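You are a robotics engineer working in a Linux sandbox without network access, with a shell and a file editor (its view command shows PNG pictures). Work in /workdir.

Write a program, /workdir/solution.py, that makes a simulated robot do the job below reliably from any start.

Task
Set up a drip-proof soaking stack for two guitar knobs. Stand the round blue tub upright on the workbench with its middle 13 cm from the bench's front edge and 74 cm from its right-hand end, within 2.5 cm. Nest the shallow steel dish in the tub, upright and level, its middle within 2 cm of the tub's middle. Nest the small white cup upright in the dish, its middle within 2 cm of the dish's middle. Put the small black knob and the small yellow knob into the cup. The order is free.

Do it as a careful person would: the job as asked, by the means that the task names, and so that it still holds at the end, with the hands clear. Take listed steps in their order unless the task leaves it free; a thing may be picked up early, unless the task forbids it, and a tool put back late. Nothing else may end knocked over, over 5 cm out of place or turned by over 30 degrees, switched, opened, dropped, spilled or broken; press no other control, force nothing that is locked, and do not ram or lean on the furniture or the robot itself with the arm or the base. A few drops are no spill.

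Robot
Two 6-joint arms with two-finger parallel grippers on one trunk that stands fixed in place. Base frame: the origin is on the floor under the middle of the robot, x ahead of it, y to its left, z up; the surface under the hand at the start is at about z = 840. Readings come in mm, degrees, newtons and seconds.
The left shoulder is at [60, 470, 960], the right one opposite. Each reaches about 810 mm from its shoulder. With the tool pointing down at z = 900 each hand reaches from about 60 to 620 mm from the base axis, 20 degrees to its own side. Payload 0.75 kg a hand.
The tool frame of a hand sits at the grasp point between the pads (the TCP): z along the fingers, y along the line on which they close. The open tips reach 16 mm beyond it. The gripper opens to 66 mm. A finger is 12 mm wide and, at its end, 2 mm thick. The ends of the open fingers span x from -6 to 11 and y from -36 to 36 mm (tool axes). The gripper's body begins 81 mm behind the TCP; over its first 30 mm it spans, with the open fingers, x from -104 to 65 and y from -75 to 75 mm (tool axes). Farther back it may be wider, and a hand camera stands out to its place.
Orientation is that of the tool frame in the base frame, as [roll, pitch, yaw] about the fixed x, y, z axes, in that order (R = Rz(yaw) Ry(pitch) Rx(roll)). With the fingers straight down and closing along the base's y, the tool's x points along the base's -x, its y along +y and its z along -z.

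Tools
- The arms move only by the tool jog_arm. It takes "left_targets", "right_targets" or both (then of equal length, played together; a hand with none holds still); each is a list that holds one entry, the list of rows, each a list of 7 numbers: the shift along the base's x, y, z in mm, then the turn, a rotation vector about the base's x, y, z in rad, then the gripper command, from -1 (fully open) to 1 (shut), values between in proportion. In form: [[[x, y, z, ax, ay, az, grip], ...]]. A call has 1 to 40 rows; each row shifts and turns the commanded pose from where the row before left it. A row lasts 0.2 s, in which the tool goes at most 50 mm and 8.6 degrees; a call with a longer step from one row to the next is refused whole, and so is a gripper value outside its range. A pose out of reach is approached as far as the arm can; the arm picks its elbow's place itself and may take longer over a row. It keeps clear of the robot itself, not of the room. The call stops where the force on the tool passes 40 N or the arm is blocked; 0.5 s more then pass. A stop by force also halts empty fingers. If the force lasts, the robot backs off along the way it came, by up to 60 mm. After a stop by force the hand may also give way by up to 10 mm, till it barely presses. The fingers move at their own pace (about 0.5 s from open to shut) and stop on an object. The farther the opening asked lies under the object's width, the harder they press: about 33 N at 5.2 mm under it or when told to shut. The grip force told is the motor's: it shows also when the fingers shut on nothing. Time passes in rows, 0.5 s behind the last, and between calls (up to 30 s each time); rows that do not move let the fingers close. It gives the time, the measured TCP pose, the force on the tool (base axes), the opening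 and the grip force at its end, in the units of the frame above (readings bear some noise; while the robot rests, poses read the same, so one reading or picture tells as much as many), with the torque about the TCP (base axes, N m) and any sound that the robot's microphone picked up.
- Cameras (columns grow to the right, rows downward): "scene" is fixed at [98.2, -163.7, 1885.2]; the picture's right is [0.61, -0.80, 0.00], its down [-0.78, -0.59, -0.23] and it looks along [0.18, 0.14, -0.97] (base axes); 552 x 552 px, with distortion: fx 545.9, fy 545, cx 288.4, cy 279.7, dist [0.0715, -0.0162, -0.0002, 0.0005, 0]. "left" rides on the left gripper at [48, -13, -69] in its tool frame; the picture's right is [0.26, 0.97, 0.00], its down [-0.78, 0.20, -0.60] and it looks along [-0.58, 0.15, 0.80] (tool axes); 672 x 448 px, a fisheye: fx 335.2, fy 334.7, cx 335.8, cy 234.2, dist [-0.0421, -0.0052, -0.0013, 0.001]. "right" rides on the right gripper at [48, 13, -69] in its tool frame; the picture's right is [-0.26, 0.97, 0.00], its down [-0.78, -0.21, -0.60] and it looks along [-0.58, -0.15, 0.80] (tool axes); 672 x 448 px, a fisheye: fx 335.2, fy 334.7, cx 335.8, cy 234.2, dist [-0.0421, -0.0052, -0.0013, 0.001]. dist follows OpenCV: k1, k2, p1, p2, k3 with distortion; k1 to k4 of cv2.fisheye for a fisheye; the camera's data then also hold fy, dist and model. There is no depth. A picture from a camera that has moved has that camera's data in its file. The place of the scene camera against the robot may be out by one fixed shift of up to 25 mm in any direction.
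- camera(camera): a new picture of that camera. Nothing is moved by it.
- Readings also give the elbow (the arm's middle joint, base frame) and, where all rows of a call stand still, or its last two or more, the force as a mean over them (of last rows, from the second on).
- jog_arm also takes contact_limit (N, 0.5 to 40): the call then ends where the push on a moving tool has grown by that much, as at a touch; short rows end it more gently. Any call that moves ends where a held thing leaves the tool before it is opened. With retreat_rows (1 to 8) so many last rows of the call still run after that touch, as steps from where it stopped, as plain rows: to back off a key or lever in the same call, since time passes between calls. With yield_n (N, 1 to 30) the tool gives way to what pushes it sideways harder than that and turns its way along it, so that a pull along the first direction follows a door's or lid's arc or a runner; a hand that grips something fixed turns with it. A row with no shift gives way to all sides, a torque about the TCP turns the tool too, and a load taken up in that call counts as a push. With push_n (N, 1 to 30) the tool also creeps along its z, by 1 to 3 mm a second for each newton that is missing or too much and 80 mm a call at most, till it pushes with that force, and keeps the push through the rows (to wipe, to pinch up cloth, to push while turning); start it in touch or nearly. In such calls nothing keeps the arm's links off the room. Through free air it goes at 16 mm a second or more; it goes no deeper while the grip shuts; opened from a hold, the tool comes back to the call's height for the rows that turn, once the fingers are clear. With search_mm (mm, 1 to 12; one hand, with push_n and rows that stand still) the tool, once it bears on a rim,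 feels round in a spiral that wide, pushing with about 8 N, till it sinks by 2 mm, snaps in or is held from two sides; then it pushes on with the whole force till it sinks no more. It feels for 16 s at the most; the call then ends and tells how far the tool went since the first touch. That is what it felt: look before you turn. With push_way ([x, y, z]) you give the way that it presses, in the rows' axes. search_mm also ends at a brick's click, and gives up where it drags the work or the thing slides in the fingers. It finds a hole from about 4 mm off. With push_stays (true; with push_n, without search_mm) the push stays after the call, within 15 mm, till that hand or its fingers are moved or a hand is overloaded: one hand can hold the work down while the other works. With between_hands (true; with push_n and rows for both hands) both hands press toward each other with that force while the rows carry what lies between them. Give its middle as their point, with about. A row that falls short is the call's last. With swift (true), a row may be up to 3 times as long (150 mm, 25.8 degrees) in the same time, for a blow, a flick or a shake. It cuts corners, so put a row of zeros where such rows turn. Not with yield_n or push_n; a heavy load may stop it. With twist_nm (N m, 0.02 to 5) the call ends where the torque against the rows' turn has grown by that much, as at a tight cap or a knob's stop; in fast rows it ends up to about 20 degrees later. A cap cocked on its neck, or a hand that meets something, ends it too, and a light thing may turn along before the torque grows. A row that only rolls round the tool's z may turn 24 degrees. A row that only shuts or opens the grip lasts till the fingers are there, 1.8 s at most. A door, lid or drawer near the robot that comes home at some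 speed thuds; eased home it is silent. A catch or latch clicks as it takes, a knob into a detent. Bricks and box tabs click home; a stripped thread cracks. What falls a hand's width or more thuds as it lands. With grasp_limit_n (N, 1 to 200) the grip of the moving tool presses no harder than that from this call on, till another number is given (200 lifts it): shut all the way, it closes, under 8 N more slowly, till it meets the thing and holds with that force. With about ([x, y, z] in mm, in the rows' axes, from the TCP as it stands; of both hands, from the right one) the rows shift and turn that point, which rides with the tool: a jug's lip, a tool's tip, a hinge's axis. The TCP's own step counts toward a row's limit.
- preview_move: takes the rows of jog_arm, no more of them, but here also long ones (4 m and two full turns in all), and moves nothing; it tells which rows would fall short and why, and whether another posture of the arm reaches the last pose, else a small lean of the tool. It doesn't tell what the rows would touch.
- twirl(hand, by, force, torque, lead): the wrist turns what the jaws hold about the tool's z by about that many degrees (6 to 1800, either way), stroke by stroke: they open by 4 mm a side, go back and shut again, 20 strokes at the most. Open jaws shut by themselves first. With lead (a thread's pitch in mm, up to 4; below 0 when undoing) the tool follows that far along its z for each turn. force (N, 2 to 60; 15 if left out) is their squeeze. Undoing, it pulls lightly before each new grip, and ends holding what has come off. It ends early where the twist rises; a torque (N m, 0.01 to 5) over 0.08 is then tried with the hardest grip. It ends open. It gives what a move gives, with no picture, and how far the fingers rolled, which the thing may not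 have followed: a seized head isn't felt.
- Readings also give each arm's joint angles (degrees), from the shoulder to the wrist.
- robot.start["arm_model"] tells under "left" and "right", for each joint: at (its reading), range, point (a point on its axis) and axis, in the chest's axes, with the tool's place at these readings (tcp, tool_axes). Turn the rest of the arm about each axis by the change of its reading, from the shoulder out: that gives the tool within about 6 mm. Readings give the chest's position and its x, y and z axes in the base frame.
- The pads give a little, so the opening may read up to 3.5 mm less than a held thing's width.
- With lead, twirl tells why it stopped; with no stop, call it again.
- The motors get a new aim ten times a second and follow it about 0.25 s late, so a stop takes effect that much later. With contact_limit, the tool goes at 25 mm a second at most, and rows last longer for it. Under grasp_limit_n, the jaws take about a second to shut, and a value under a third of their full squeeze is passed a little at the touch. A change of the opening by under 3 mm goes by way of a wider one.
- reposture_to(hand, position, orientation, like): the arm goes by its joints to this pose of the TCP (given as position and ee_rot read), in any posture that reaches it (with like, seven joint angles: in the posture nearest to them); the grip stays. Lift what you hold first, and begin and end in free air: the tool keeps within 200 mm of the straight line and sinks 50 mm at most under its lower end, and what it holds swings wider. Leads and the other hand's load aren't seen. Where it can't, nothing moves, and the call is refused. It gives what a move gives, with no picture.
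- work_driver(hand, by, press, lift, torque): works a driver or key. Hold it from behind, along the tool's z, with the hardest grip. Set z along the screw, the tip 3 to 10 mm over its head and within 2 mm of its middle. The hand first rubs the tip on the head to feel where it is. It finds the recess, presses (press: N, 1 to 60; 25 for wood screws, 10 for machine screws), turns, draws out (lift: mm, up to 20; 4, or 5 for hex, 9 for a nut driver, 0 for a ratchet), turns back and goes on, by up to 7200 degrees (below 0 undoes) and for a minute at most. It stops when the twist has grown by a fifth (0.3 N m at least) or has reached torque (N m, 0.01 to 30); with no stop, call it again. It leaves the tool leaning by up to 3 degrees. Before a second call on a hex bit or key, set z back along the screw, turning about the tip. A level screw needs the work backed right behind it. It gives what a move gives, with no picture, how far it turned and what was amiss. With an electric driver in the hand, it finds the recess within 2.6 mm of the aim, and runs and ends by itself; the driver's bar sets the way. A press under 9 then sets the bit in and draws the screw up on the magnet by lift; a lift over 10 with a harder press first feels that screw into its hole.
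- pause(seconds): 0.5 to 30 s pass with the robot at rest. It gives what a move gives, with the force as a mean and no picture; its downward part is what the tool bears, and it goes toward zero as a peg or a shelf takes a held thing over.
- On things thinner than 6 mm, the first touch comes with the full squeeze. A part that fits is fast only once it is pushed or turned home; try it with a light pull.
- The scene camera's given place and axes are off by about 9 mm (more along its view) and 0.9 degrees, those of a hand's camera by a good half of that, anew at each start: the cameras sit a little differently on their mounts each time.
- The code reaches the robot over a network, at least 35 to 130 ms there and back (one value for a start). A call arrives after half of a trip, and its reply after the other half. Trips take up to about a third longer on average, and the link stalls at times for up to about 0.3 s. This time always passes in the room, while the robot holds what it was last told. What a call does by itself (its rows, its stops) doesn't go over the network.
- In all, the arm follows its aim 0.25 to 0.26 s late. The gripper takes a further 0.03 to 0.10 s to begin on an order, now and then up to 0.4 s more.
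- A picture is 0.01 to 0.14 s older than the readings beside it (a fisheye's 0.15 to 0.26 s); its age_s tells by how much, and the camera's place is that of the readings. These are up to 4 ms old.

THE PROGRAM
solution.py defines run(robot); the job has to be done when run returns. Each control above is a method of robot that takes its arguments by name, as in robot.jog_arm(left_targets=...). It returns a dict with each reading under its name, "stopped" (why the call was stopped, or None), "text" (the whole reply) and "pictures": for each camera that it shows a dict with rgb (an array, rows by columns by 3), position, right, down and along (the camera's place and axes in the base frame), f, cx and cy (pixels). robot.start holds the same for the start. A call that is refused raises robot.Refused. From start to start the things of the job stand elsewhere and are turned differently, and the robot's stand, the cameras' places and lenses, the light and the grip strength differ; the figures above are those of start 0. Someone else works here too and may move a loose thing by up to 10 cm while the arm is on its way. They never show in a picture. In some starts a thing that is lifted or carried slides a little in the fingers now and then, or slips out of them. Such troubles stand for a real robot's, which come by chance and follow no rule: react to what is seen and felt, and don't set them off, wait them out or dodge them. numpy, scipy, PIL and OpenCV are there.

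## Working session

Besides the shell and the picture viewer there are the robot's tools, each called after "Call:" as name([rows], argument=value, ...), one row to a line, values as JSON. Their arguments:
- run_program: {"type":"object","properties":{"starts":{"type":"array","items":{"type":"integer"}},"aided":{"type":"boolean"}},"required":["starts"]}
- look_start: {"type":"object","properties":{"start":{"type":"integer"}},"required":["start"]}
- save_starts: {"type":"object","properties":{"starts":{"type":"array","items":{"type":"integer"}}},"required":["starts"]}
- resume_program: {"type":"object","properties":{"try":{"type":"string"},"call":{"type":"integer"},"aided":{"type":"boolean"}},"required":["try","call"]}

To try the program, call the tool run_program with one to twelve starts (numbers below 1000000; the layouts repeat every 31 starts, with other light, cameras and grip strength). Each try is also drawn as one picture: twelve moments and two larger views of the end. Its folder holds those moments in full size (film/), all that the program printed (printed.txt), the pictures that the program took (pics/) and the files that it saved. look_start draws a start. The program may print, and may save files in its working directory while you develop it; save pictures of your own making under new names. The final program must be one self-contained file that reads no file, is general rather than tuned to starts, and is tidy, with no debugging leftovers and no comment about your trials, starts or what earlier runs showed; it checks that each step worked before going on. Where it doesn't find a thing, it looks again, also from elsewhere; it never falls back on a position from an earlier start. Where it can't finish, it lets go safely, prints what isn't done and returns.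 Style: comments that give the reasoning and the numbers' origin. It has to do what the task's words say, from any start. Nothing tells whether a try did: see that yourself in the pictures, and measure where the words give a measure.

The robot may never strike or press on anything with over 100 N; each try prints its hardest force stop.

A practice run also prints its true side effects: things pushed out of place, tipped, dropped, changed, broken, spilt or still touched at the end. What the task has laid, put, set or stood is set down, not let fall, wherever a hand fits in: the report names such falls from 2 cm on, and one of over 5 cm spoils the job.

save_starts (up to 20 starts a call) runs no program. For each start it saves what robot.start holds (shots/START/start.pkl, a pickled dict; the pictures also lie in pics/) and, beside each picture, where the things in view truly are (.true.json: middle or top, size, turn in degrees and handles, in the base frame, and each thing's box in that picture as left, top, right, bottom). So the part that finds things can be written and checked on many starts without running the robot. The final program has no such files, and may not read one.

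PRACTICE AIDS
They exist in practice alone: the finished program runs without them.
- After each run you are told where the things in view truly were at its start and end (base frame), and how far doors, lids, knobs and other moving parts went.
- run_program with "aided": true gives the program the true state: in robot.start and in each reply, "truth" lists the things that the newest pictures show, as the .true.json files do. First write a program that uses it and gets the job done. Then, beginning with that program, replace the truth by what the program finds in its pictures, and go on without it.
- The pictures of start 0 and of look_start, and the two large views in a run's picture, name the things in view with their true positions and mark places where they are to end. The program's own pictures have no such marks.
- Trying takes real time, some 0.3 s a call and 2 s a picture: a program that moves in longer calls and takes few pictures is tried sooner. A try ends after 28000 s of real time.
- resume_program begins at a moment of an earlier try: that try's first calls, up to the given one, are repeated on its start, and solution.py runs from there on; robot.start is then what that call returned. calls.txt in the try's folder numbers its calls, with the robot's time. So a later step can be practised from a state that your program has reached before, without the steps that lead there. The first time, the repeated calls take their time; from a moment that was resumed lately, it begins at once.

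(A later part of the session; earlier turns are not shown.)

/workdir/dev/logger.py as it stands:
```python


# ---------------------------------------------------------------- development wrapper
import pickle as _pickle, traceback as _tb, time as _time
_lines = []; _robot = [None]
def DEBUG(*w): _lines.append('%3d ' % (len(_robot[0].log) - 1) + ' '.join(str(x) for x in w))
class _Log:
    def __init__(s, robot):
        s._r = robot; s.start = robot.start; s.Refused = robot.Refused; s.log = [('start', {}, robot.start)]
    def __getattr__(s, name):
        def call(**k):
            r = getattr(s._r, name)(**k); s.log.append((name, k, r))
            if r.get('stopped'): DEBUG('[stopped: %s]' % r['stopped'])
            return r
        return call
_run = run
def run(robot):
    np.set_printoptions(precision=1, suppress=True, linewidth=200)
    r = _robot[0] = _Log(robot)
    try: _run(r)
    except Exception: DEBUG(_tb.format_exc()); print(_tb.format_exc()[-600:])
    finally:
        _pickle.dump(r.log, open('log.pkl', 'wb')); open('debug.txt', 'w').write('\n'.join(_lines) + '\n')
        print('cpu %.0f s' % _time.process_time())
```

```bash
cd /workdir && ls && wc -l src/*.py dev/logger.py && cat dev/build.sh && cat src/a_arm.py src/b_view.py
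```

```text
dev
pics
runs
shots
solution.py
src
src_v1
start0
  241 src/a_arm.py
  175 src/b_view.py
  268 src/c_find.py
   54 src/d_map.py
   69 src/e_grip.py
  608 src/f_job.py
   24 dev/logger.py
 1439 total
cd /workdir; cat src/*.py dev/logger.py > solution.py; python3 -m pyflakes solution.py 2>/dev/null; python3 -c "import ast;ast.parse(open('/workdir/solution.py').read())"
import cv2
import numpy as np
from scipy.optimize import least_squares
from scipy.spatial.transform import Rotation

# All lengths are mm in the base frame, all angles radians unless they say otherwise.
BENCH_Z = 840.0
UP = np.array([0.0, 0.0, 1.0])
TOOL_DOWN = np.diag([-1.0, 1.0, -1.0])
OPEN_GAP = 66.0

# Poses of a hand are those of the point midway between its fingertips: 16 mm beyond the
# TCP, and 3.2 mm along the tool's x, where the middle of the tips' ends lies.
TIP = np.array([3.2, 0.0, 16.0])


def DEBUG(*words):
    pass


def turn(vector):
    return cv2.Rodrigues(np.asarray(vector, float))[0]


def turn_between(start, end):
    return Rotation.from_matrix(end @ start.T).as_rotvec()


def unit(vector):
    return vector / np.linalg.norm(vector, axis=-1, keepdims=True)


def heading(angle):
    return np.stack([np.cos(angle), np.sin(angle), np.zeros_like(angle)], -1)


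def distance(a, b):
    """How far points lie apart as seen from above."""
    return np.linalg.norm(np.asarray(a)[..., :2] - np.asarray(b)[..., :2], axis=-1)


def circle(middle, radius, count=24):
    return middle + radius * heading(np.linspace(0, 2 * np.pi, count, endpoint=False))


def at_height(point, z):
    return np.array([point[0], point[1], z])


def hand_axes(yaw, lean=0.0, toward=None):
    """Fingers down, the camera looking along `yaw`, the tips leaning to heading `toward`."""
    toward = yaw if toward is None else toward
    return turn(lean * np.cross(heading(toward), UP)) @ turn(yaw * UP) @ TOOL_DOWN


class Stopped(Exception):
    """A step did not go as planned; the job looks again and decides anew."""


class Arm:
    """One arm: its kinematics with the errors found so far, and moves that land on target."""

    JOINTS = [0, 1, 3, 4, 5, 6]  # the third of the seven readings is no joint
    # How far each joint comes to rest behind its command, held by its friction; for each
    # 400 mm of the hand's lever the shoulder lags further, and it droops.
    LAG = np.radians([0.12, 0.42, 0.36, 0.1, 0.19, 0.12])
    LEVER_LAG, LEVER_DROOP = np.radians([0.55, 1.5])
    # Expected sizes of the errors: joint zeros, sag of joints 2 to 5, the base's shift and
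    # tilt, and the camera's shift and turn against the fingertips.
    SPREAD = np.array([0.03] * 6 + [0.01] * 4 + [6.0] * 3 + [0.01] * 2 + [0.4] * 3 + [0.007] * 3)
    # The wrist gets 606 mm from the shoulder at most. Near that stretch the joints' friction
    # reads as a force of over 30 N, which is close to stopping a move.
    WRIST_REACH = 580.0

    def __init__(self, robot, name):
        self.robot, self.name = robot, name
        start = robot.start
        model = start["arm_model"][name]
        chest = np.array(start["chest position"], float)
        self.axes = unit(np.array(model["axis"], float)[self.JOINTS])
        self.points = np.array(model["point"], float)[self.JOINTS] + chest
        self.zero = np.radians(model["at"])[self.JOINTS]
        self.limits = np.radians(model["range"])[self.JOINTS]
        self.tcp = np.array(model["tcp"], float) + chest
        self.tool = Rotation.from_matrix(np.array(model["tool_axes"]).T).as_matrix()
        self.shoulder = self.points[1]
        self.errors = np.zeros(len(self.SPREAD))
        self.senses = np.zeros(6)  # the way each joint turned last
        self.grip = -1.0
        self.read(start)

    def read(self, reply):
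        """Take the readings; the joints' come rounded, so they are refined by the TCP's."""
        joints = np.radians(reply[self.name + "_joint angles"])[self.JOINTS]
        axes, points, tcp, tool = self.chain(joints)
        read_tool = Rotation.from_euler("xyz", reply[self.name + "_ee_rot"], degrees=True)
        miss = np.r_[reply[self.name + "_position"] - tcp,
                     200 * turn_between(tool, read_tool.as_matrix()), np.zeros(6)]
        slopes = np.vstack([np.cross(axes, tcp - points).T, 200 * axes.T, 30 * np.eye(6)])
        self.joints = joints + np.linalg.lstsq(slopes, miss, rcond=None)[0]
        self.gap = reply[self.name + "_finger_gap"]

    def chain(self, joints):
        """Joint axes, points on them, the TCP and the tool's axes of the faultless arm."""
        rotation, shift, axes, points = np.eye(3), np.zeros(3), [], []
        for axis, point, angle in zip(self.axes, self.points, joints - self.zero):
            axes.append(rotation @ axis)
            points.append(rotation @ point + shift)
            step = turn(axes[-1] * angle)
            rotation, shift = step @ rotation, step @ (shift - points[-1]) + points[-1]
        return np.array(axes), np.array(points), rotation @ self.tcp + shift, rotation @ self.tool

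    def loads(self, joints):
        """The levers about joints 2 to 5 of the hand's weight, 110 mm behind the TCP, scaled."""
        axes, points, tcp, tool = self.chain(joints)
        levers = np.cross(tcp - 110 * tool[:, 2] - points, -UP)
        return (levers * axes).sum(1)[1:5] / [400, 400, 100, 100]

    def model(self, joints):
        """The hand's true pose, and how its shift and turn depend on the first 15 errors."""
        load, e = self.loads(joints), self.errors
        axes, points, tcp, tool = self.chain(joints + e[:6] + np.r_[0, e[6:10] * load, 0])
        arm = tcp + tool @ TIP - points[0]
        tilt = turn([e[13], e[14], 0])
        by_joint = np.vstack([np.cross(axes, arm + points[0] - points).T, axes.T])
        level = np.eye(3)[:2]
        slopes = np.hstack([by_joint, by_joint[:, 1:5] * load, np.eye(6, 3),
                            np.vstack([np.cross(level, arm).T, level.T])])
        return points[0] + tilt @ arm + e[10:13], tilt @ tool, slopes

    def pose(self):
        return self.model(self.joints)[:2]

    def bearing(self, point):
        return np.arctan2(point[1] - self.shoulder[1], point[0] - self.shoulder[0])

    def stretch(self, position, axes):
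        """How far from the shoulder the wrist would be, which lies 216 mm behind the tips."""
        return np.linalg.norm(position - 216 * axes[:, 2] - self.shoulder, axis=-1)

    def solve(self, position, axes, joints=None):
        """Joint readings at which the hand is truly at this pose, or None if out of reach."""
        if self.stretch(position, axes) > self.WRIST_REACH + 15:
            return None
        if joints is None:
            # Start elbow-up and fingers-down, with waist and wrist already turned to suit.
            waist = self.bearing(position)
            roll = (np.arctan2(-axes[1, 0], -axes[0, 0]) - waist + np.pi) % (2 * np.pi) - np.pi
            joints = np.array([waist * np.sign(self.axes[0, 2]), 0.0, 1.4, 0.0, 1.75,
                               roll * np.sign(self.axes[5, 2])])
        scale = np.array([1, 1, 1, 200, 200, 200])
        for _ in range(30):
            now, now_axes, slopes = self.model(joints)
            miss = np.r_[position - now, turn_between(now_axes, axes)] * scale
            if np.linalg.norm(miss) < 0.05:
                inside = (joints > self.limits[:, 0] + 0.06) & (joints < self.limits[:, 1] - 0.06)
                return joints if inside.all() else None
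            step = np.linalg.lstsq(slopes[:, :6] * scale[:, None], miss, rcond=1e-4)[0]
            joints = joints + step / max(1.0, np.abs(step).max() / 0.4)
        return None

    def reaches(self, position, axes):
        near = self.stretch(position, axes) < self.WRIST_REACH
        return near and self.solve(position, axes) is not None

    def jog(self, rows, **options):
        rows = [[float(value) for value in row] + [self.grip] for row in rows]
        try:
            reply = self.robot.jog_arm(**{self.name + "_targets": [rows]}, **options)
        except self.robot.Refused as refusal:
            raise Stopped("a move of the %s hand was refused: %s" % (self.name, refusal))
        self.read(reply)
        return reply

    def command(self, joints):
        """The TCP's pose to ask for, so that the joints come to rest at these readings."""
        lever = self.loads(joints)[0]
        ahead = self.senses * self.LAG
        ahead[1] += self.senses[1] * self.LEVER_LAG * abs(lever) - self.LEVER_DROOP * lever
        return self.chain(joints + ahead)[2:]

    def follow(self, path):
        """Go through these joint readings, one a row."""
        rows, last = [], self.joints
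        tcp, tool = self.command(last)
        for joints in path:
            self.senses = np.where(np.abs(joints - last) > 3e-4, np.sign(joints - last), self.senses)
            next_tcp, next_tool = self.command(joints)
            rows.append(np.r_[next_tcp - tcp, turn_between(tool, next_tool)])
            tcp, tool, last = next_tcp, next_tool, joints
        rows += [np.zeros(6)] * 2
        for first in range(0, len(rows), 40):
            reply = self.jog(rows[first:first + 40])
            if reply["stopped"] or "out of reach" in reply["text"]:
                self.senses = np.zeros(6)
                raise Stopped("the %s hand was stopped: %s"
                              % (self.name, reply["stopped"] or "out of reach"))

    def move(self, position, axes, speed, within=np.inf):
        """Go straight to a pose at `speed` mm/s, creep to `within` mm of it, tell what is left."""
        goal = self.solve(position, axes)
        if goal is None:
            raise Stopped("the %s hand does not reach %s" % (self.name, np.round(position)))
        start, start_axes = self.pose()
        # The hand turns as it would with its joints moving evenly, which keeps the wrist
        # within its range; one radian of that counts as 330 mm of the way.
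        swing = np.abs(goal - self.joints)[3:].max() + np.abs(goal - self.joints)[0]
        way = max(np.linalg.norm(position - start), 330 * min(
            swing, np.linalg.norm(turn_between(start_axes, axes)) * 3))
        count = int(np.ceil(way / (0.2 * speed) * 1.25)) + 1
        pace = np.minimum(np.minimum(np.arange(count), np.arange(count)[::-1]) + 1, 1 + count / 5)
        path = []
        for share in np.cumsum(pace) / pace.sum():
            even = self.joints + share * (goal - self.joints)
            joints = self.solve(start + share * (position - start), self.model(even)[1], even)
            path.append(even if joints is None else joints)
        self.follow(path)
        left, before = np.linalg.norm(self.pose()[0] - position), np.inf
        first = left  # DEBUG
        for _ in range(3):
            # Friction leaves up to 15 mm. More, or a wide miss that creeping does not
            # lessen, means contact, where going on would only press.
            if not within < left < 15 or left > max(5, 0.7 * before):
                break
            # Joints that are nearly there stay as they are: turning back costs twice the lag.
            miss = goal - self.joints
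            effect = np.linalg.norm(self.model(self.joints)[2][:3, :6], axis=0) * np.abs(miss)
            self.follow([self.joints + miss * (effect > within / 3)])
            left, before = np.linalg.norm(self.pose()[0] - position), left
        DEBUG('      move', self.name, round(way), within, self.pose()[0] - position, 'first', round(first, 1), 'W', round(float(self.stretch(position, axes))))
        return left

    def rest(self, **options):
        """Stand still till the fingers have got where they were sent."""
        self.jog([np.zeros(6)] * 3, **options)

    def set_gap(self, gap, **options):
        self.grip = float(np.clip(1 - 2 * gap / OPEN_GAP, -1, 1))
        self.rest(**options)
        if self.gap < gap - 1.5:
            self.rest()  # now and then the fingers begin late


def finger_outline(gap, depth):
    """Corners of both fingers `depth` behind their tips, as [finger, depth, corner, xyz].

    The numbers are a finger's taper as the hand cameras show it, from the point between
    the tips, in tool axes. Corner 0 lies outside toward the camera, 2 inside away from it.
    """
    depth = np.asarray(depth, float)
    near, far = 4.86 + 0.204 * depth, -4.88 - 0.353 * depth
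    outer, inner = gap / 2 + 2.15 + 0.423 * depth, gap / 2 - 0.06 + 0.096 * depth
    corners = [(near, outer), (near, inner), (far, inner), (far, outer)]
    one = np.stack([np.stack([x, y, -depth], -1) for x, y in corners], -2)
    return np.stack([one, one * [1, -1, 1]])


class Camera:
    """A hand's fisheye camera: its lens, its place against the fingertips, the wood's colour."""

    def __init__(self, arm):
        self.arm = arm
        picture = arm.robot.start["pictures"][arm.name]
        self.shape = picture["rgb"].shape[:2]
        self.focal = np.array([picture["f"], picture["fy"]])
        self.middle = np.array([picture["cx"], picture["cy"]])
        self.bend = np.r_[1.0, picture["dist"]]
        tips, tool = arm.pose()
        axes = np.array([picture["right"], picture["down"], picture["along"]]).T
        self.axes = Rotation.from_matrix(tool.T @ axes).as_matrix()
        self.place = (picture["position"] - tips) @ tool
        self.wood = np.ones(3)

    def pixels(self, rays):
        """Where rays in the camera's axes fall in the picture."""
        off_axis = np.hypot(rays[..., 0], rays[..., 1]) + 1e-9
        angle = np.minimum(np.arctan2(off_axis, rays[..., 2]), 1.5)
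        radius = angle * np.polynomial.polynomial.polyval(angle ** 2, self.bend)
        return rays[..., :2] * (radius / off_axis)[..., None] * self.focal + self.middle

    def hand_pixels(self, points, shift=0.0):
        return self.pixels((points - self.place - shift) @ self.axes)

    def clear_pixels(self, gap, held=None):
        """1 where a picture shows the room; 0 outside the lens's circle, on the fingers, and
        on what they hold, given as points in the hand's axes."""
        rows, columns = self.shape
        clear = np.zeros(self.shape, np.float32)
        cv2.circle(clear, (columns // 2, rows // 2), columns // 2 - 12, 1, -1)
        if held is not None:
            cv2.fillConvexPoly(clear, cv2.convexHull(self.hand_pixels(held).astype(np.int32)), 0)
        for finger in finger_outline(gap, np.arange(0, 81, 5)):
            # From 40 mm behind its tip a finger widens into its foot.
            foot = np.clip(-finger[..., 2:] - 40, 0, 20)
            side = np.sign(finger[0, 0, 1])
            finger = finger + foot * [[0.3, 0.7 * side, 0], [0.3, 0, 0], [0, 0, 0], [0, 0, 0]]
            corners = np.round(self.hand_pixels(finger)).astype(np.int32)
            for part in zip(corners[:-1], corners[1:]):
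                cv2.fillConvexPoly(clear, cv2.convexHull(np.vstack(part)), 0)
        return cv2.erode(clear, np.ones((9, 9), np.uint8))

    def find_fingertips(self, views):
        """Correct the camera's place so that the open fingers' edges fall where they are seen."""
        # The dark fingers stay put while the room changes: the brightest value bares them.
        light = np.log(np.max([view.picture[..., 0] for view in views], 0).astype(np.float32) + 15)
        light = cv2.GaussianBlur(light, (0, 0), 1.0)
        outline = finger_outline(OPEN_GAP, [0, 2, 28])
        points, normals = [], []
        for finger in outline:
            inside = self.hand_pixels(finger[1:].mean((0, 1)))
            for a, b in (finger[1:, 0], finger[1:, 2], finger[0, 1:3]):
                along = a + np.linspace(0.15, 0.85, 8)[:, None] * (b - a)
                run = unit(np.gradient(self.hand_pixels(along), axis=0))
                normal = run[:, ::-1] * [1, -1]
                points.append(along)
                normals.append(normal * np.sign(((self.hand_pixels(along) - inside) * normal).sum()))
        points, normals = np.vstack(points), np.vstack(normals)
        grid = np.stack(np.meshgrid(*[np.arange(-16, 16.1, 1.25)] * 3), -1).reshape(-1, 1, 3)
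        trial = self.hand_pixels(points, grid)
        step = look_up(light, trial + 3 * normals) - look_up(light, trial - 3 * normals)
        shift = grid[np.minimum(step, 0.8).mean(1).argmax(), 0]
        light = np.exp(light)
        for reach in (5, 2.5):
            offsets = np.arange(-reach, reach + 0.1, 0.25)[:, None]
            spokes = self.hand_pixels(points, shift)[:, None] + offsets * normals[:, None]
            step = (look_up(light, spokes + normals[:, None])
                    - look_up(light, spokes - normals[:, None]))
            edges = spokes[np.arange(len(points)), step.argmax(1)]
            shift = least_squares(
                lambda trial: ((self.hand_pixels(points, trial) - edges) * normals).sum(1),
                shift, loss="cauchy").x
        self.place = self.place + shift

    def find_wood(self, views):
        """Take the bench's colour in this camera's light from what lies under the hand."""
        samples = []
        for view in views:
            colours, seen = view.colours(plane_grid(view.position, BENCH_Z, 200, 8))
            samples.append(colours[seen] * self.wood)
        samples = np.vstack(samples)
        warmth = samples[:, 0] - samples[:, 2]
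        self.wood = np.median(samples[warmth > 0.6 * np.percentile(warmth, 80)], 0)


def look_up(image, pixels):
    """The image's values at these pixels, interpolated; 0 outside it."""
    pixels = np.asarray(pixels, np.float32)
    rows = pixels.reshape(-1, pixels.shape[-2], 2)
    values = cv2.remap(image, rows[..., 0], rows[..., 1], cv2.INTER_LINEAR)
    return values.reshape(pixels.shape[:-1] + image.shape[2:])


def plane_grid(middle, z, half, step):
    """A square of points on a level plane; x runs along its first axis, y along the second."""
    offsets = np.arange(-half, half + step / 2, step)
    x, y = np.meshgrid(middle[0] + offsets, middle[1] + offsets, indexing="ij")
    return np.stack([x, y, np.full_like(x, z)], -1)


def tint(colours):
    """Blue against red, in colours relative to the wood's: wood 0, grey 0.25, blue 0.7."""
    return (colours[..., 2] - colours[..., 0]) / (colours[..., 2] + colours[..., 0] + 0.1)


class View:
    """One picture, with the best present idea of where its camera was."""

    # What the arm's model leaves unexplained in a single picture: mm and radians.
    SPREAD = np.array([0.4] * 3 + [0.002] * 3)

    def __init__(self, camera, picture, held=None):
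        self.camera, self.arm, self.picture = camera, camera.arm, picture["rgb"]
        self.joints, self.gap = self.arm.joints, self.arm.gap
        self.held = held  # points of what the hand holds, in the hand's axes
        self.errors = np.zeros(6)
        self.mask()
        self.update()

    def mask(self):
        self.clear = self.camera.clear_pixels(self.gap, self.held)

    def update(self):
        tips, self.tool, slopes = self.arm.model(self.joints)
        self.tips = tips + self.errors[:3]
        self.tool = turn(self.errors[3:]) @ self.tool
        mount = self.tool @ turn(self.arm.errors[18:])
        self.position = self.tips + mount @ self.camera.place + self.tool @ self.arm.errors[15:18]
        self.axes = mount @ self.camera.axes
        # How the camera shifts, and turns about the tips, with the arm's errors and its own.
        self.slopes = np.hstack([slopes, np.kron(np.eye(2), self.tool), np.eye(6)])

    def rays(self, points):
        return unit((points - self.position) @ self.axes)

    def colours(self, points, blur=0.0):
        """The colours at these points relative to the wood's, and which of them are in view."""
        pixels = self.camera.pixels(self.rays(points))
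        image = (self.picture / self.camera.wood).astype(np.float32)
        if blur > 0.5:
            image = cv2.GaussianBlur(image, (0, 0), blur)
        return look_up(image, pixels), look_up(self.clear, pixels) > 0.99

    def pixel_size(self, point):
        """The mm that one pixel spans at this point."""
        return np.linalg.norm(point - self.position, axis=-1) / self.camera.focal[0]

    def cast(self, points, z):
        """Where the lines of sight to these points cross the level z."""
        sights = points - self.position
        return self.position + sights * ((z - self.position[2]) / sights[..., 2:])

    def shows(self, thing):
        """Whether most of the thing's rim ought to be in plain view."""
        top = thing.spot.where + thing.height * UP
        seen = look_up(self.clear, self.camera.pixels(self.rays(circle(top, thing.rim + 5))))
        return seen.mean() > 0.8 and distance(top, self.position) < self.position[2] - top[2]
```

```bash
cd /workdir && cat src/c_find.py
```

```text
class Thing:
    """A thing of the job: its shape as measured from pictures, and where it has been seen."""

    def __init__(self, name, rim, foot, height, floor=0.0):
        self.name = name
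        self.rim, self.foot = rim, foot  # outer radii at the top and at the bottom
        self.height, self.floor = height, floor  # of its top and its inner floor over its foot
        self.is_knob = not floor
        self.spot = None  # where it is believed to be
        self.lost_at = None  # where it was last, if that is not known
        self.last_hold = None  # the arm, grip and turn that set it down
        self.tries = 8  # left for handling it; a search in vain costs 4

    def radius(self, height):
        return self.foot + (self.rim - self.foot) * np.clip(height / self.height, 0, 1)


class Sighting:
    """Rays to points of an outline in one view.

    Each ray should meet its level at `radius` from the thing's middle: measured along its
    own normal where one is given (a line or a point), else radially (a ring).
    """

    def __init__(self, view, points, radius, where, quality, normals=None):
        self.view, self.rays, self.levels = view, view.rays(points), points[:, 2]
        self.radius, self.where, self.quality, self.normals = radius, where, quality, normals
        across = unit((points - where)[:, :2]) if normals is None else normals
        # Besides each point's own noise of a pixel, the whole outline may seem shifted by
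        # half a pixel, and wider or narrower by 0.8 mm.
        pixel = view.pixel_size(points) ** 2 / np.maximum(view.position[2] - self.levels, 30) * 335
        noise = np.diag(pixel ** 2) + (0.3 ** 2 + (0.5 * pixel.mean()) ** 2) * across @ across.T
        if len(points) > 2:
            noise += 0.8 ** 2
        self.whiten = np.linalg.inv(np.linalg.cholesky(noise))

    def misses(self, spot):
        """The misses in mm, with their slopes by the view's pose and by the spot's values."""
        view = self.view
        rays = self.rays @ view.axes.T
        points = view.position + rays * ((self.levels - view.position[2]) / rays[:, 2])[:, None]
        offsets = points[:, :2] - spot[:2]
        if self.normals is None:
            normals = unit(offsets)
        else:
            normals = self.normals @ turn(spot[2] * UP)[:2, :2].T
        by_shift = np.c_[normals, -(normals * rays[:, :2]).sum(1) / rays[:, 2]]
        by_view = np.c_[by_shift, np.cross(points - view.tips, by_shift)]
        by_spot = np.c_[-normals, normals[:, 0] * offsets[:, 1] - normals[:, 1] * offsets[:, 0]]
        return (normals * offsets).sum(1) - self.radius, by_view, by_spot


def spread(image, kernel):
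    """At each point, the sum of the image under the kernel laid round it."""
    return cv2.filter2D(np.float32(image), -1, np.float32(kernel), borderType=cv2.BORDER_CONSTANT)


def ring_scores(view, thing, grid, least_share):
    """For each point of a level grid, how well edges and colour suit the thing's rim there."""
    step = grid[1, 0, 0] - grid[0, 0, 0]
    colours, seen = view.colours(grid, 0.4 * step / view.pixel_size(at_height(view.position, grid[0, 0, 2])))
    seen = cv2.erode(seen.astype(np.float32), np.ones((3, 3), np.uint8))
    colours = np.dstack([0.5 * np.log(colours[..., 1] + 0.2), 2 * tint(colours)])
    along_x, along_y = np.gradient(cv2.GaussianBlur(colours, (0, 0), 0.8), axis=(0, 1))
    # An edge counts by its direction alone, either way round, once it is plainly there.
    strength = (along_x ** 2 + along_y ** 2).sum(2) + 0.03 ** 2
    cosine = (along_x ** 2 - along_y ** 2).sum(2) / strength * seen
    sine = 2 * (along_x * along_y).sum(2) / strength * seen
    radius = thing.rim / step
    x, y = np.mgrid[-int(radius) - 3:int(radius) + 4, -int(radius) - 3:int(radius) + 4]
    ring = np.exp(-0.5 * ((np.hypot(x, y) - radius + 0.3) / 0.7) ** 2)
    ring /= ring.sum()
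    inside = 1.0 * (np.hypot(x, y) < 0.9 * radius)

    angle = 2 * np.arctan2(y, x)
    score = spread(cosine, ring * np.cos(angle)) + spread(sine, ring * np.sin(angle))
    score /= np.maximum(spread(seen, ring), least_share)
    low, high = (0.45, 1.0) if thing.name == "tub" else (0.07, 0.5)
    if thing.name == "tub":
        inside *= np.hypot(x, y) > 0.75 * radius  # the middle may hold the dish
    suits = seen * (colours[..., 1] > 2 * low) * (colours[..., 1] < 2 * high)
    return score * np.minimum(spread(suits, inside) / (spread(seen, inside) + 1) / 0.6, 1)


def trace_ring(view, middle, radius, reach):
    """Edge points within `reach` of a level ring, and the share of the ring that is in view."""
    angles = np.linspace(0, 2 * np.pi, 72, endpoint=False)
    outward = heading(angles)
    pixel = view.pixel_size(middle)
    offsets = np.arange(-reach - pixel, reach + pixel, pixel / 3)
    spokes = middle + (radius + offsets)[:, None] * outward[:, None]
    colours, seen = view.colours(spokes, 0.8)
    colours = np.dstack([0.25 * np.log(colours[..., 1] + 0.2), 2 * tint(colours)])
    steps = np.linalg.norm(colours[:, 6:] - colours[:, :-6], axis=2)
    best = steps.argmax(1)
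    seen = seen.all(1)
    good = seen & (steps.max(1) > 0.04) & (best > 0) & (best < steps.shape[1] - 1)
    return spokes[np.arange(len(angles)), best + 3][good], seen.mean()


def find_vessel(view, thing, around, half, z):
    """The best sighting of a round vessel whose foot is at height z, within a square."""
    step = thing.rim / 18
    grid = plane_grid(around, z + thing.height, half + thing.rim + 4 * step, step)
    # Where the vessel is expected, a quarter of its rim will do; elsewhere it takes more.
    scores = ring_scores(view, thing, grid, 0.3 if half < 50 else 0.6)
    rise = view.position[2] - z - thing.height
    scores *= np.linalg.norm((grid - view.position)[..., :2], axis=2) < 1.3 * rise
    scores *= np.abs(grid - around)[..., :2].max(2) <= half
    if scores.max() < 0.42:
        return []
    middle, radius = grid[np.unravel_index(scores.argmax(), scores.shape)], thing.rim
    pixel = view.pixel_size(middle)
    for reach in (1.5 * step + pixel, 1.0 + 1.5 * pixel):
        points, share = trace_ring(view, middle, radius, reach)
        if len(points) < 15:
            return []
        fit = least_squares(
            lambda ring: np.r_[np.linalg.norm(points[:, :2] - ring[:2], axis=1) - ring[2],
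                               (ring[2] - thing.rim) / 3],
            np.r_[middle[:2], radius], loss="cauchy", f_scale=0.3 + 0.5 * pixel)
        middle, radius = np.r_[fit.x[:2], middle[2]], fit.x[2]
    points = points[np.abs(fit.fun[:-1]) < 0.6 + pixel]
    quality = scores.max() * len(points) / 72 / max(share, 0.1)
    info = (scores.max(), len(points) / 72 / max(share, 0.1), share, radius / thing.rim)
    if len(points) < 15 or quality < 0.42 or abs(radius - thing.rim) > 0.5 + 0.06 * thing.rim:
        DEBUG('reject', thing.name, middle, np.round(info, 2).tolist())
        return []
    sighting = Sighting(view, points[::1 + len(points) // 25], thing.rim, at_height(middle, z), quality)
    sighting.info = info
    return [sighting]


def knob_colours(colours, ground):
    """How surely colours are a knob's black plastic, its yellow plastic or its metal cap."""
    tints = tint(colours)
    yellow = np.interp(tints - min(tint(ground), 0), [-0.2, -0.08], [1, 0])
    # In shadow the yellow plastic is dark too, so its hue rules black out.
    black = np.interp(colours.max(-1) / ground.max(), [0.35, 0.6], [1, 0]) * (1 - yellow)
    cap = np.interp(tints - tint(ground), [0.03, 0.11], [0, 1])
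    return {"black knob": black, "yellow knob": yellow, "cap": cap}


def bench_colours(view, grid, front):
    """The view's colours without the dark gap before the bench's front edge, at x = `front`."""
    colours, seen = view.colours(grid)
    return colours, seen & (view.cast(grid, BENCH_Z)[..., 0] > front + 2)


def measure_knob(view, thing, near, z, front):
    """A sighting of the knob, if its outline fits a patch of its colours within 9 mm of `near`."""
    grid = plane_grid(near, z + thing.height / 2, 32, 0.5)
    colours, seen = bench_colours(view, grid, front)
    if seen.mean() < 0.4:
        return None
    parts = knob_colours(colours, np.median(colours[seen], 0))
    # Where the cap blurs into the yellow plastic the colour is the wood's: close that gap.
    patch = seen * cv2.morphologyEx(np.max(list(parts.values()), 0), cv2.MORPH_CLOSE,
                                    cv2.getStructuringElement(cv2.MORPH_ELLIPSE, (9, 9)))
    # How far each point's line of sight would pass from a knob at the grid's middle.
    beside = np.min([distance(view.cast(grid[18:-18, 18:-18], z + height), near)
                     - thing.radius(height) for height in np.linspace(0, thing.height, 4)], 0)
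    body, band = beside < 0, (beside > 0.5) & (beside < 4)
    in_view = spread(seen, body) + 1
    score = spread(patch, body) / in_view - spread(patch, band) / (spread(seen, band) + 1)
    score *= (distance(grid, near) < 9) & (in_view > 0.8 * body.sum())
    best = np.unravel_index(score.argmax(), score.shape)
    shares = {name: spread(parts[name] * seen, body)[best] / in_view[best]
              for name in ("black knob", "yellow knob")}
    own = shares.pop(thing.name)
    # A knob scores 0.7 to 0.95 and is a fifth plastic at least; the ends of tools score 0.6.
    if score[best] < 0.65 or own < max(0.15, 0.1 + sum(shares.values())):
        return None
    sighting = Sighting(view, np.array([grid[best]] * 2), 0.0, at_height(grid[best], z),
                        score[best], np.eye(2))
    sighting.info = (score[best], own, sum(shares.values()), in_view[best] / body.sum())
    return sighting


def find_knob(view, thing, around, half, z, front):
    """Sightings of what looks like this knob, within a square."""
    step = 1.5
    grid = plane_grid(around, z + thing.height / 2, half + 21, step)
    colours, seen = bench_colours(view, grid, front)
    # Candidates are the spots of the knob's colour with none of it round them.
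    plastic = knob_colours(colours, np.ones(3))[thing.name] * seen
    radius = step * np.hypot(*np.mgrid[-14:15, -14:15])
    disc, ring = radius < 13, (radius > 16) & (radius < 21)
    scores = spread(plastic, disc / disc.sum() - 2 * ring / ring.sum())
    scores *= distance(grid, view.position) < 1.1 * (view.position[2] - z)
    scores *= np.abs(grid - around)[..., :2].max(2) <= half
    found = []
    while scores.max() > 0.1 and len(found) < 10:
        near = grid[np.unravel_index(scores.argmax(), scores.shape)]
        found.append(measure_knob(view, thing, near, z, front))
        scores[distance(grid, near) < 16] = 0
    return [sighting for sighting in found if sighting]


def knob_in_cup(view, knob, cup):
    """Whether the knob's colour shows through the cup's mouth, against the cup's grey wall."""
    foot = cup.spot.where
    grid = plane_grid(foot, foot[2] + cup.floor + knob.height, cup.foot, 0.5)
    colours, seen = view.colours(grid)
    mouth = view.cast(grid, foot[2] + cup.height)
    seen &= (distance(mouth, foot) < cup.rim - 3) & (distance(grid, foot) < cup.foot)
    wall, wall_seen = view.colours(circle(foot + (cup.height - 12) * UP, cup.rim - 4))
    if not seen.any() or not wall_seen.any():
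        return False
    wall = np.median(wall[wall_seen], 0)

    def sectors(plastic):
        """The plastic shows as a ring round the metal cap: count the sixteenths that hold some."""
        x, y, _ = (grid - foot)[plastic & seen].T
        return (np.histogram(np.arctan2(y, x), 16, (-np.pi, np.pi))[0] > 8).sum()

    yellow = sectors((tint(colours) < tint(wall) - 0.28) & (colours[..., 0] > 0.15))
    dark = sectors(colours.max(-1) < 0.38 * wall.max())
    DEBUG('   in cup', knob.name, 'yellow', yellow, 'dark', dark, 'of', seen.sum() * 0.25)
    # The wall's shadow darkens half of the floor; the yellow knob's own may go all round.
    return dark >= 12 and yellow < 8 if knob.name == "black knob" else yellow >= 5


def find_edge(view, inward):
    """The bench's edge that has the wood on its side `inward`: a long step from cold to warm."""
    rise = view.position[2] - BENCH_Z
    step = rise / 150
    grid = plane_grid(view.position, BENCH_Z, 1.3 * rise, step)
    if inward[1]:
        grid = grid.transpose(1, 0, 2)
    colours, seen = view.colours(grid)
    # The floor is far darker than the wood; walls and metal are greyer.
    wood = cv2.GaussianBlur(np.float32((colours[..., 0] > 0.58) & (tint(colours) < 0.1)), (0, 0), 1)
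    # Coming from outside, the edge is where wood first goes on for 12 mm after 30 mm of none.
    band = int(30 / step)
    summed = np.cumsum(wood * seen, 0)
    counted = np.cumsum(seen, 0)
    rows = np.arange(band, len(grid) // 2)
    short = int(12 / step)
    found = ((summed[rows - 2] < 4) & (counted[rows + short] - counted[rows - band] == band + short)
             & (summed[rows + short] - summed[rows] > 0.75 * short) & (wood[rows] > 0.3))
    columns = np.flatnonzero(found.any(0))
    if len(columns) * step < 80:
        return None
    rows = rows[found.argmax(0)[columns]]
    # Place each point to a fraction of a step, where the brightness rises fastest.
    slope = np.gradient(cv2.GaussianBlur(colours[..., 0].astype(np.float32), (0, 0), 1), axis=0)
    near = rows + np.arange(-3, 4)[:, None]
    weights = np.maximum(slope[near, columns], 0) ** 3 + 1e-9
    rows = (near * weights).sum(0) / weights.sum(0)
    points = grid[0, columns] + (rows * step)[:, None] * inward
    across, along = points @ inward, points @ np.cross(UP, inward)
    agree = np.zeros(len(points), bool)
    for skew in np.radians(np.arange(-10, 10.1, 0.2)):
        level = across - skew * along
        close = np.abs(level[:, None] - level[::4]) < 0.8 * step
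        if close.sum(0).max() > agree.sum():
            agree = close[:, close.sum(0).argmax()]
    if agree.sum() * step < 80:
        return None
    points = points[agree]
    points = points[np.linspace(0, len(points) - 1, 14).astype(int)][1:-1]
    sighting = Sighting(view, points, 0.0, points.mean(0), agree.sum() * step,
                        np.tile(inward[:2], (len(points), 1)))
    sighting.info = (agree.mean(), agree.sum() * step)
    return sighting
```

```bash
cd /workdir && cat src/d_map.py src/e_grip.py
```

```text
class Spot:
    """One stay of a thing in one place (or the bench's corner), with its sightings there."""

    def __init__(self, where, turn_spread=1e-4):
        self.values = np.array([where[0], where[1], 0.0])  # x, y and turn
        self.spread = np.array([1e3, 1e3, turn_spread])
        self.z = where[2]
        self.sightings = []

    @property
    def where(self):
        return at_height(self.values, self.z)


def adjust(arms, spots, rounds=3):
    """Fit the arms' errors, each view's pose and all places to all sightings at once."""
    views = list({sighting.view: 0 for spot in spots for sighting in spot.sightings})
    blocks = ([(arm, arm.errors, Arm.SPREAD) for arm in arms]
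              + [(view, view.errors, View.SPREAD) for view in views]
              + [(spot, spot.values, spot.spread) for spot in spots])
    ends = np.cumsum([len(values) for _, values, _ in blocks])
    index = {owner: np.arange(end - len(values), end)
             for (owner, values, _), end in zip(blocks, ends)}
    for _ in range(rounds):
        normal, pull = np.zeros((ends[-1], ends[-1])), np.zeros(ends[-1])

        def add(columns, slopes, misses):
            normal[np.ix_(columns, columns)] += slopes.T @ slopes
            pull[columns] -= slopes.T @ misses

        for owner, values, spread in blocks:
            add(index[owner], np.diag(1 / spread), values / spread * (spread < 1e3))
        for arm in arms:
            # The tips lie within some millimetres of their readings, which ties the map to the base.
            for view in [view for view in views if view.arm is arm][:6:2]:
                _, _, tcp, tool = arm.chain(view.joints)
                add(index[arm], view.slopes[:3, :len(Arm.SPREAD)] / 7,
                    (view.tips - tcp - tool @ TIP) / 7)
        for spot in spots:
            for sighting in spot.sightings:
                view = sighting.view
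                misses, by_view, by_spot = (sighting.whiten @ part
                                            for part in sighting.misses(spot.values))
                # A sighting that disagrees with the rest counts for less.
                weight = 1 / np.sqrt(1 + misses @ misses / 25)
                add(np.r_[index[view.arm], index[view], index[spot]],
                    weight * np.c_[by_view @ view.slopes, by_spot], weight * misses)
        change = np.linalg.solve(normal, pull)
        for owner, values, _ in blocks:
            values += change[index[owner]]
        for view in views:
            view.update()


KNOB_GRIP_HEIGHT = 5.5


def hand_points(gap):
    """Points over the fingers, the camera and the body's near face, in the hand's axes."""
    fingers = finger_outline(gap, np.arange(0, 76, 4))
    fingers = np.concatenate([fingers, (fingers + np.roll(fingers, 1, 2)) / 2], 2)
    body = np.mgrid[-107:63:8j, -75:75:7j, -97:-97:1j].reshape(3, -1).T
    camera = np.mgrid[30:70:3j, -35:35:4j, -72:-72:1j].reshape(3, -1).T
    return np.vstack([fingers.reshape(-1, 3), body, camera])


class Grip:
    """A way to hold a round thing: the tips' offset from its foot and the hand's axes.

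    Both may be turned about the vertical at will, at picking up and again at setting down.
    """

    def __init__(self, offset, axes, open_gap, free_gap, force, sag=0.0):
        self.offset, self.axes = np.array(offset, float), axes
        self.open_gap, self.free_gap, self.force = open_gap, free_gap, force
        self.sag = sag  # how far the thing tips away from the hand once it hangs

    def pose(self, foot, angle):
        about = turn(angle * UP)
        return foot + about @ self.offset, about @ self.axes


class Hold:
    """A thing in a hand, and where it was taken from."""

    def __init__(self, arm, thing, grip, origin, angle):
        self.arm, self.thing, self.grip, self.origin, self.angle = arm, thing, grip, origin, angle
        self.put_backs = 0

    def outline(self, margin):
        """Points round the thing, in the hand's axes."""
        thing, grip = self.thing, self.grip
        points = np.vstack([circle(-margin * UP, thing.foot + margin),
                            circle((thing.height + margin) * UP, thing.rim + margin)])
        return (points - grip.offset) @ turn([0, grip.sag, 0]).T @ grip.axes

    def firm(self):
        """Whether the fingers' gap still tells of the thing; even a wall keeps them 2 mm apart."""
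        return self.arm.gap > (30 if self.thing.name == "cup" else 8 if self.thing.is_knob else 0.9)


def grips(thing):
    """Ways to hold a thing, the better ones first."""
    if thing.is_knob:
        # By its upper half, so that it hangs low in the cup.
        return [Grip([0, 0, KNOB_GRIP_HEIGHT], hand_axes(0.0, np.radians(lean)), 44, 25.5, 15)
                for lean in (0, 15, 30)]
    if thing.name == "cup":
        # Across its outside, above the dish's rim and above its own centre of weight.
        return [Grip([28 * np.tan(np.radians(lean)) / 3, 0, 28], hand_axes(0.0, np.radians(lean)),
                     OPEN_GAP, OPEN_GAP, 15) for lean in (8, 17, 26)]
    # The wide vessels are pinched by the wall, with the camera to either side. The fingers
    # lean with the tub's wall; in the tub there is no room to lean as far as the dish's.
    wall = np.arctan2(thing.rim - thing.foot, thing.height)
    if thing.name == "tub":
        lean, height, gaps = wall, thing.height - 30, (40, 30)
    else:
        lean, height, gaps = np.radians(10), thing.height - 13, (26, 16)
    radius = thing.radius(height) + (thing.height - height) * (np.tan(wall) - np.tan(lean)) / 2
    return [Grip([1.0 - radius, 0, height], hand_axes(side * np.pi / 2, lean, 0.0), *gaps, 200,
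                 wall - lean) for side in (1, -1)]
```

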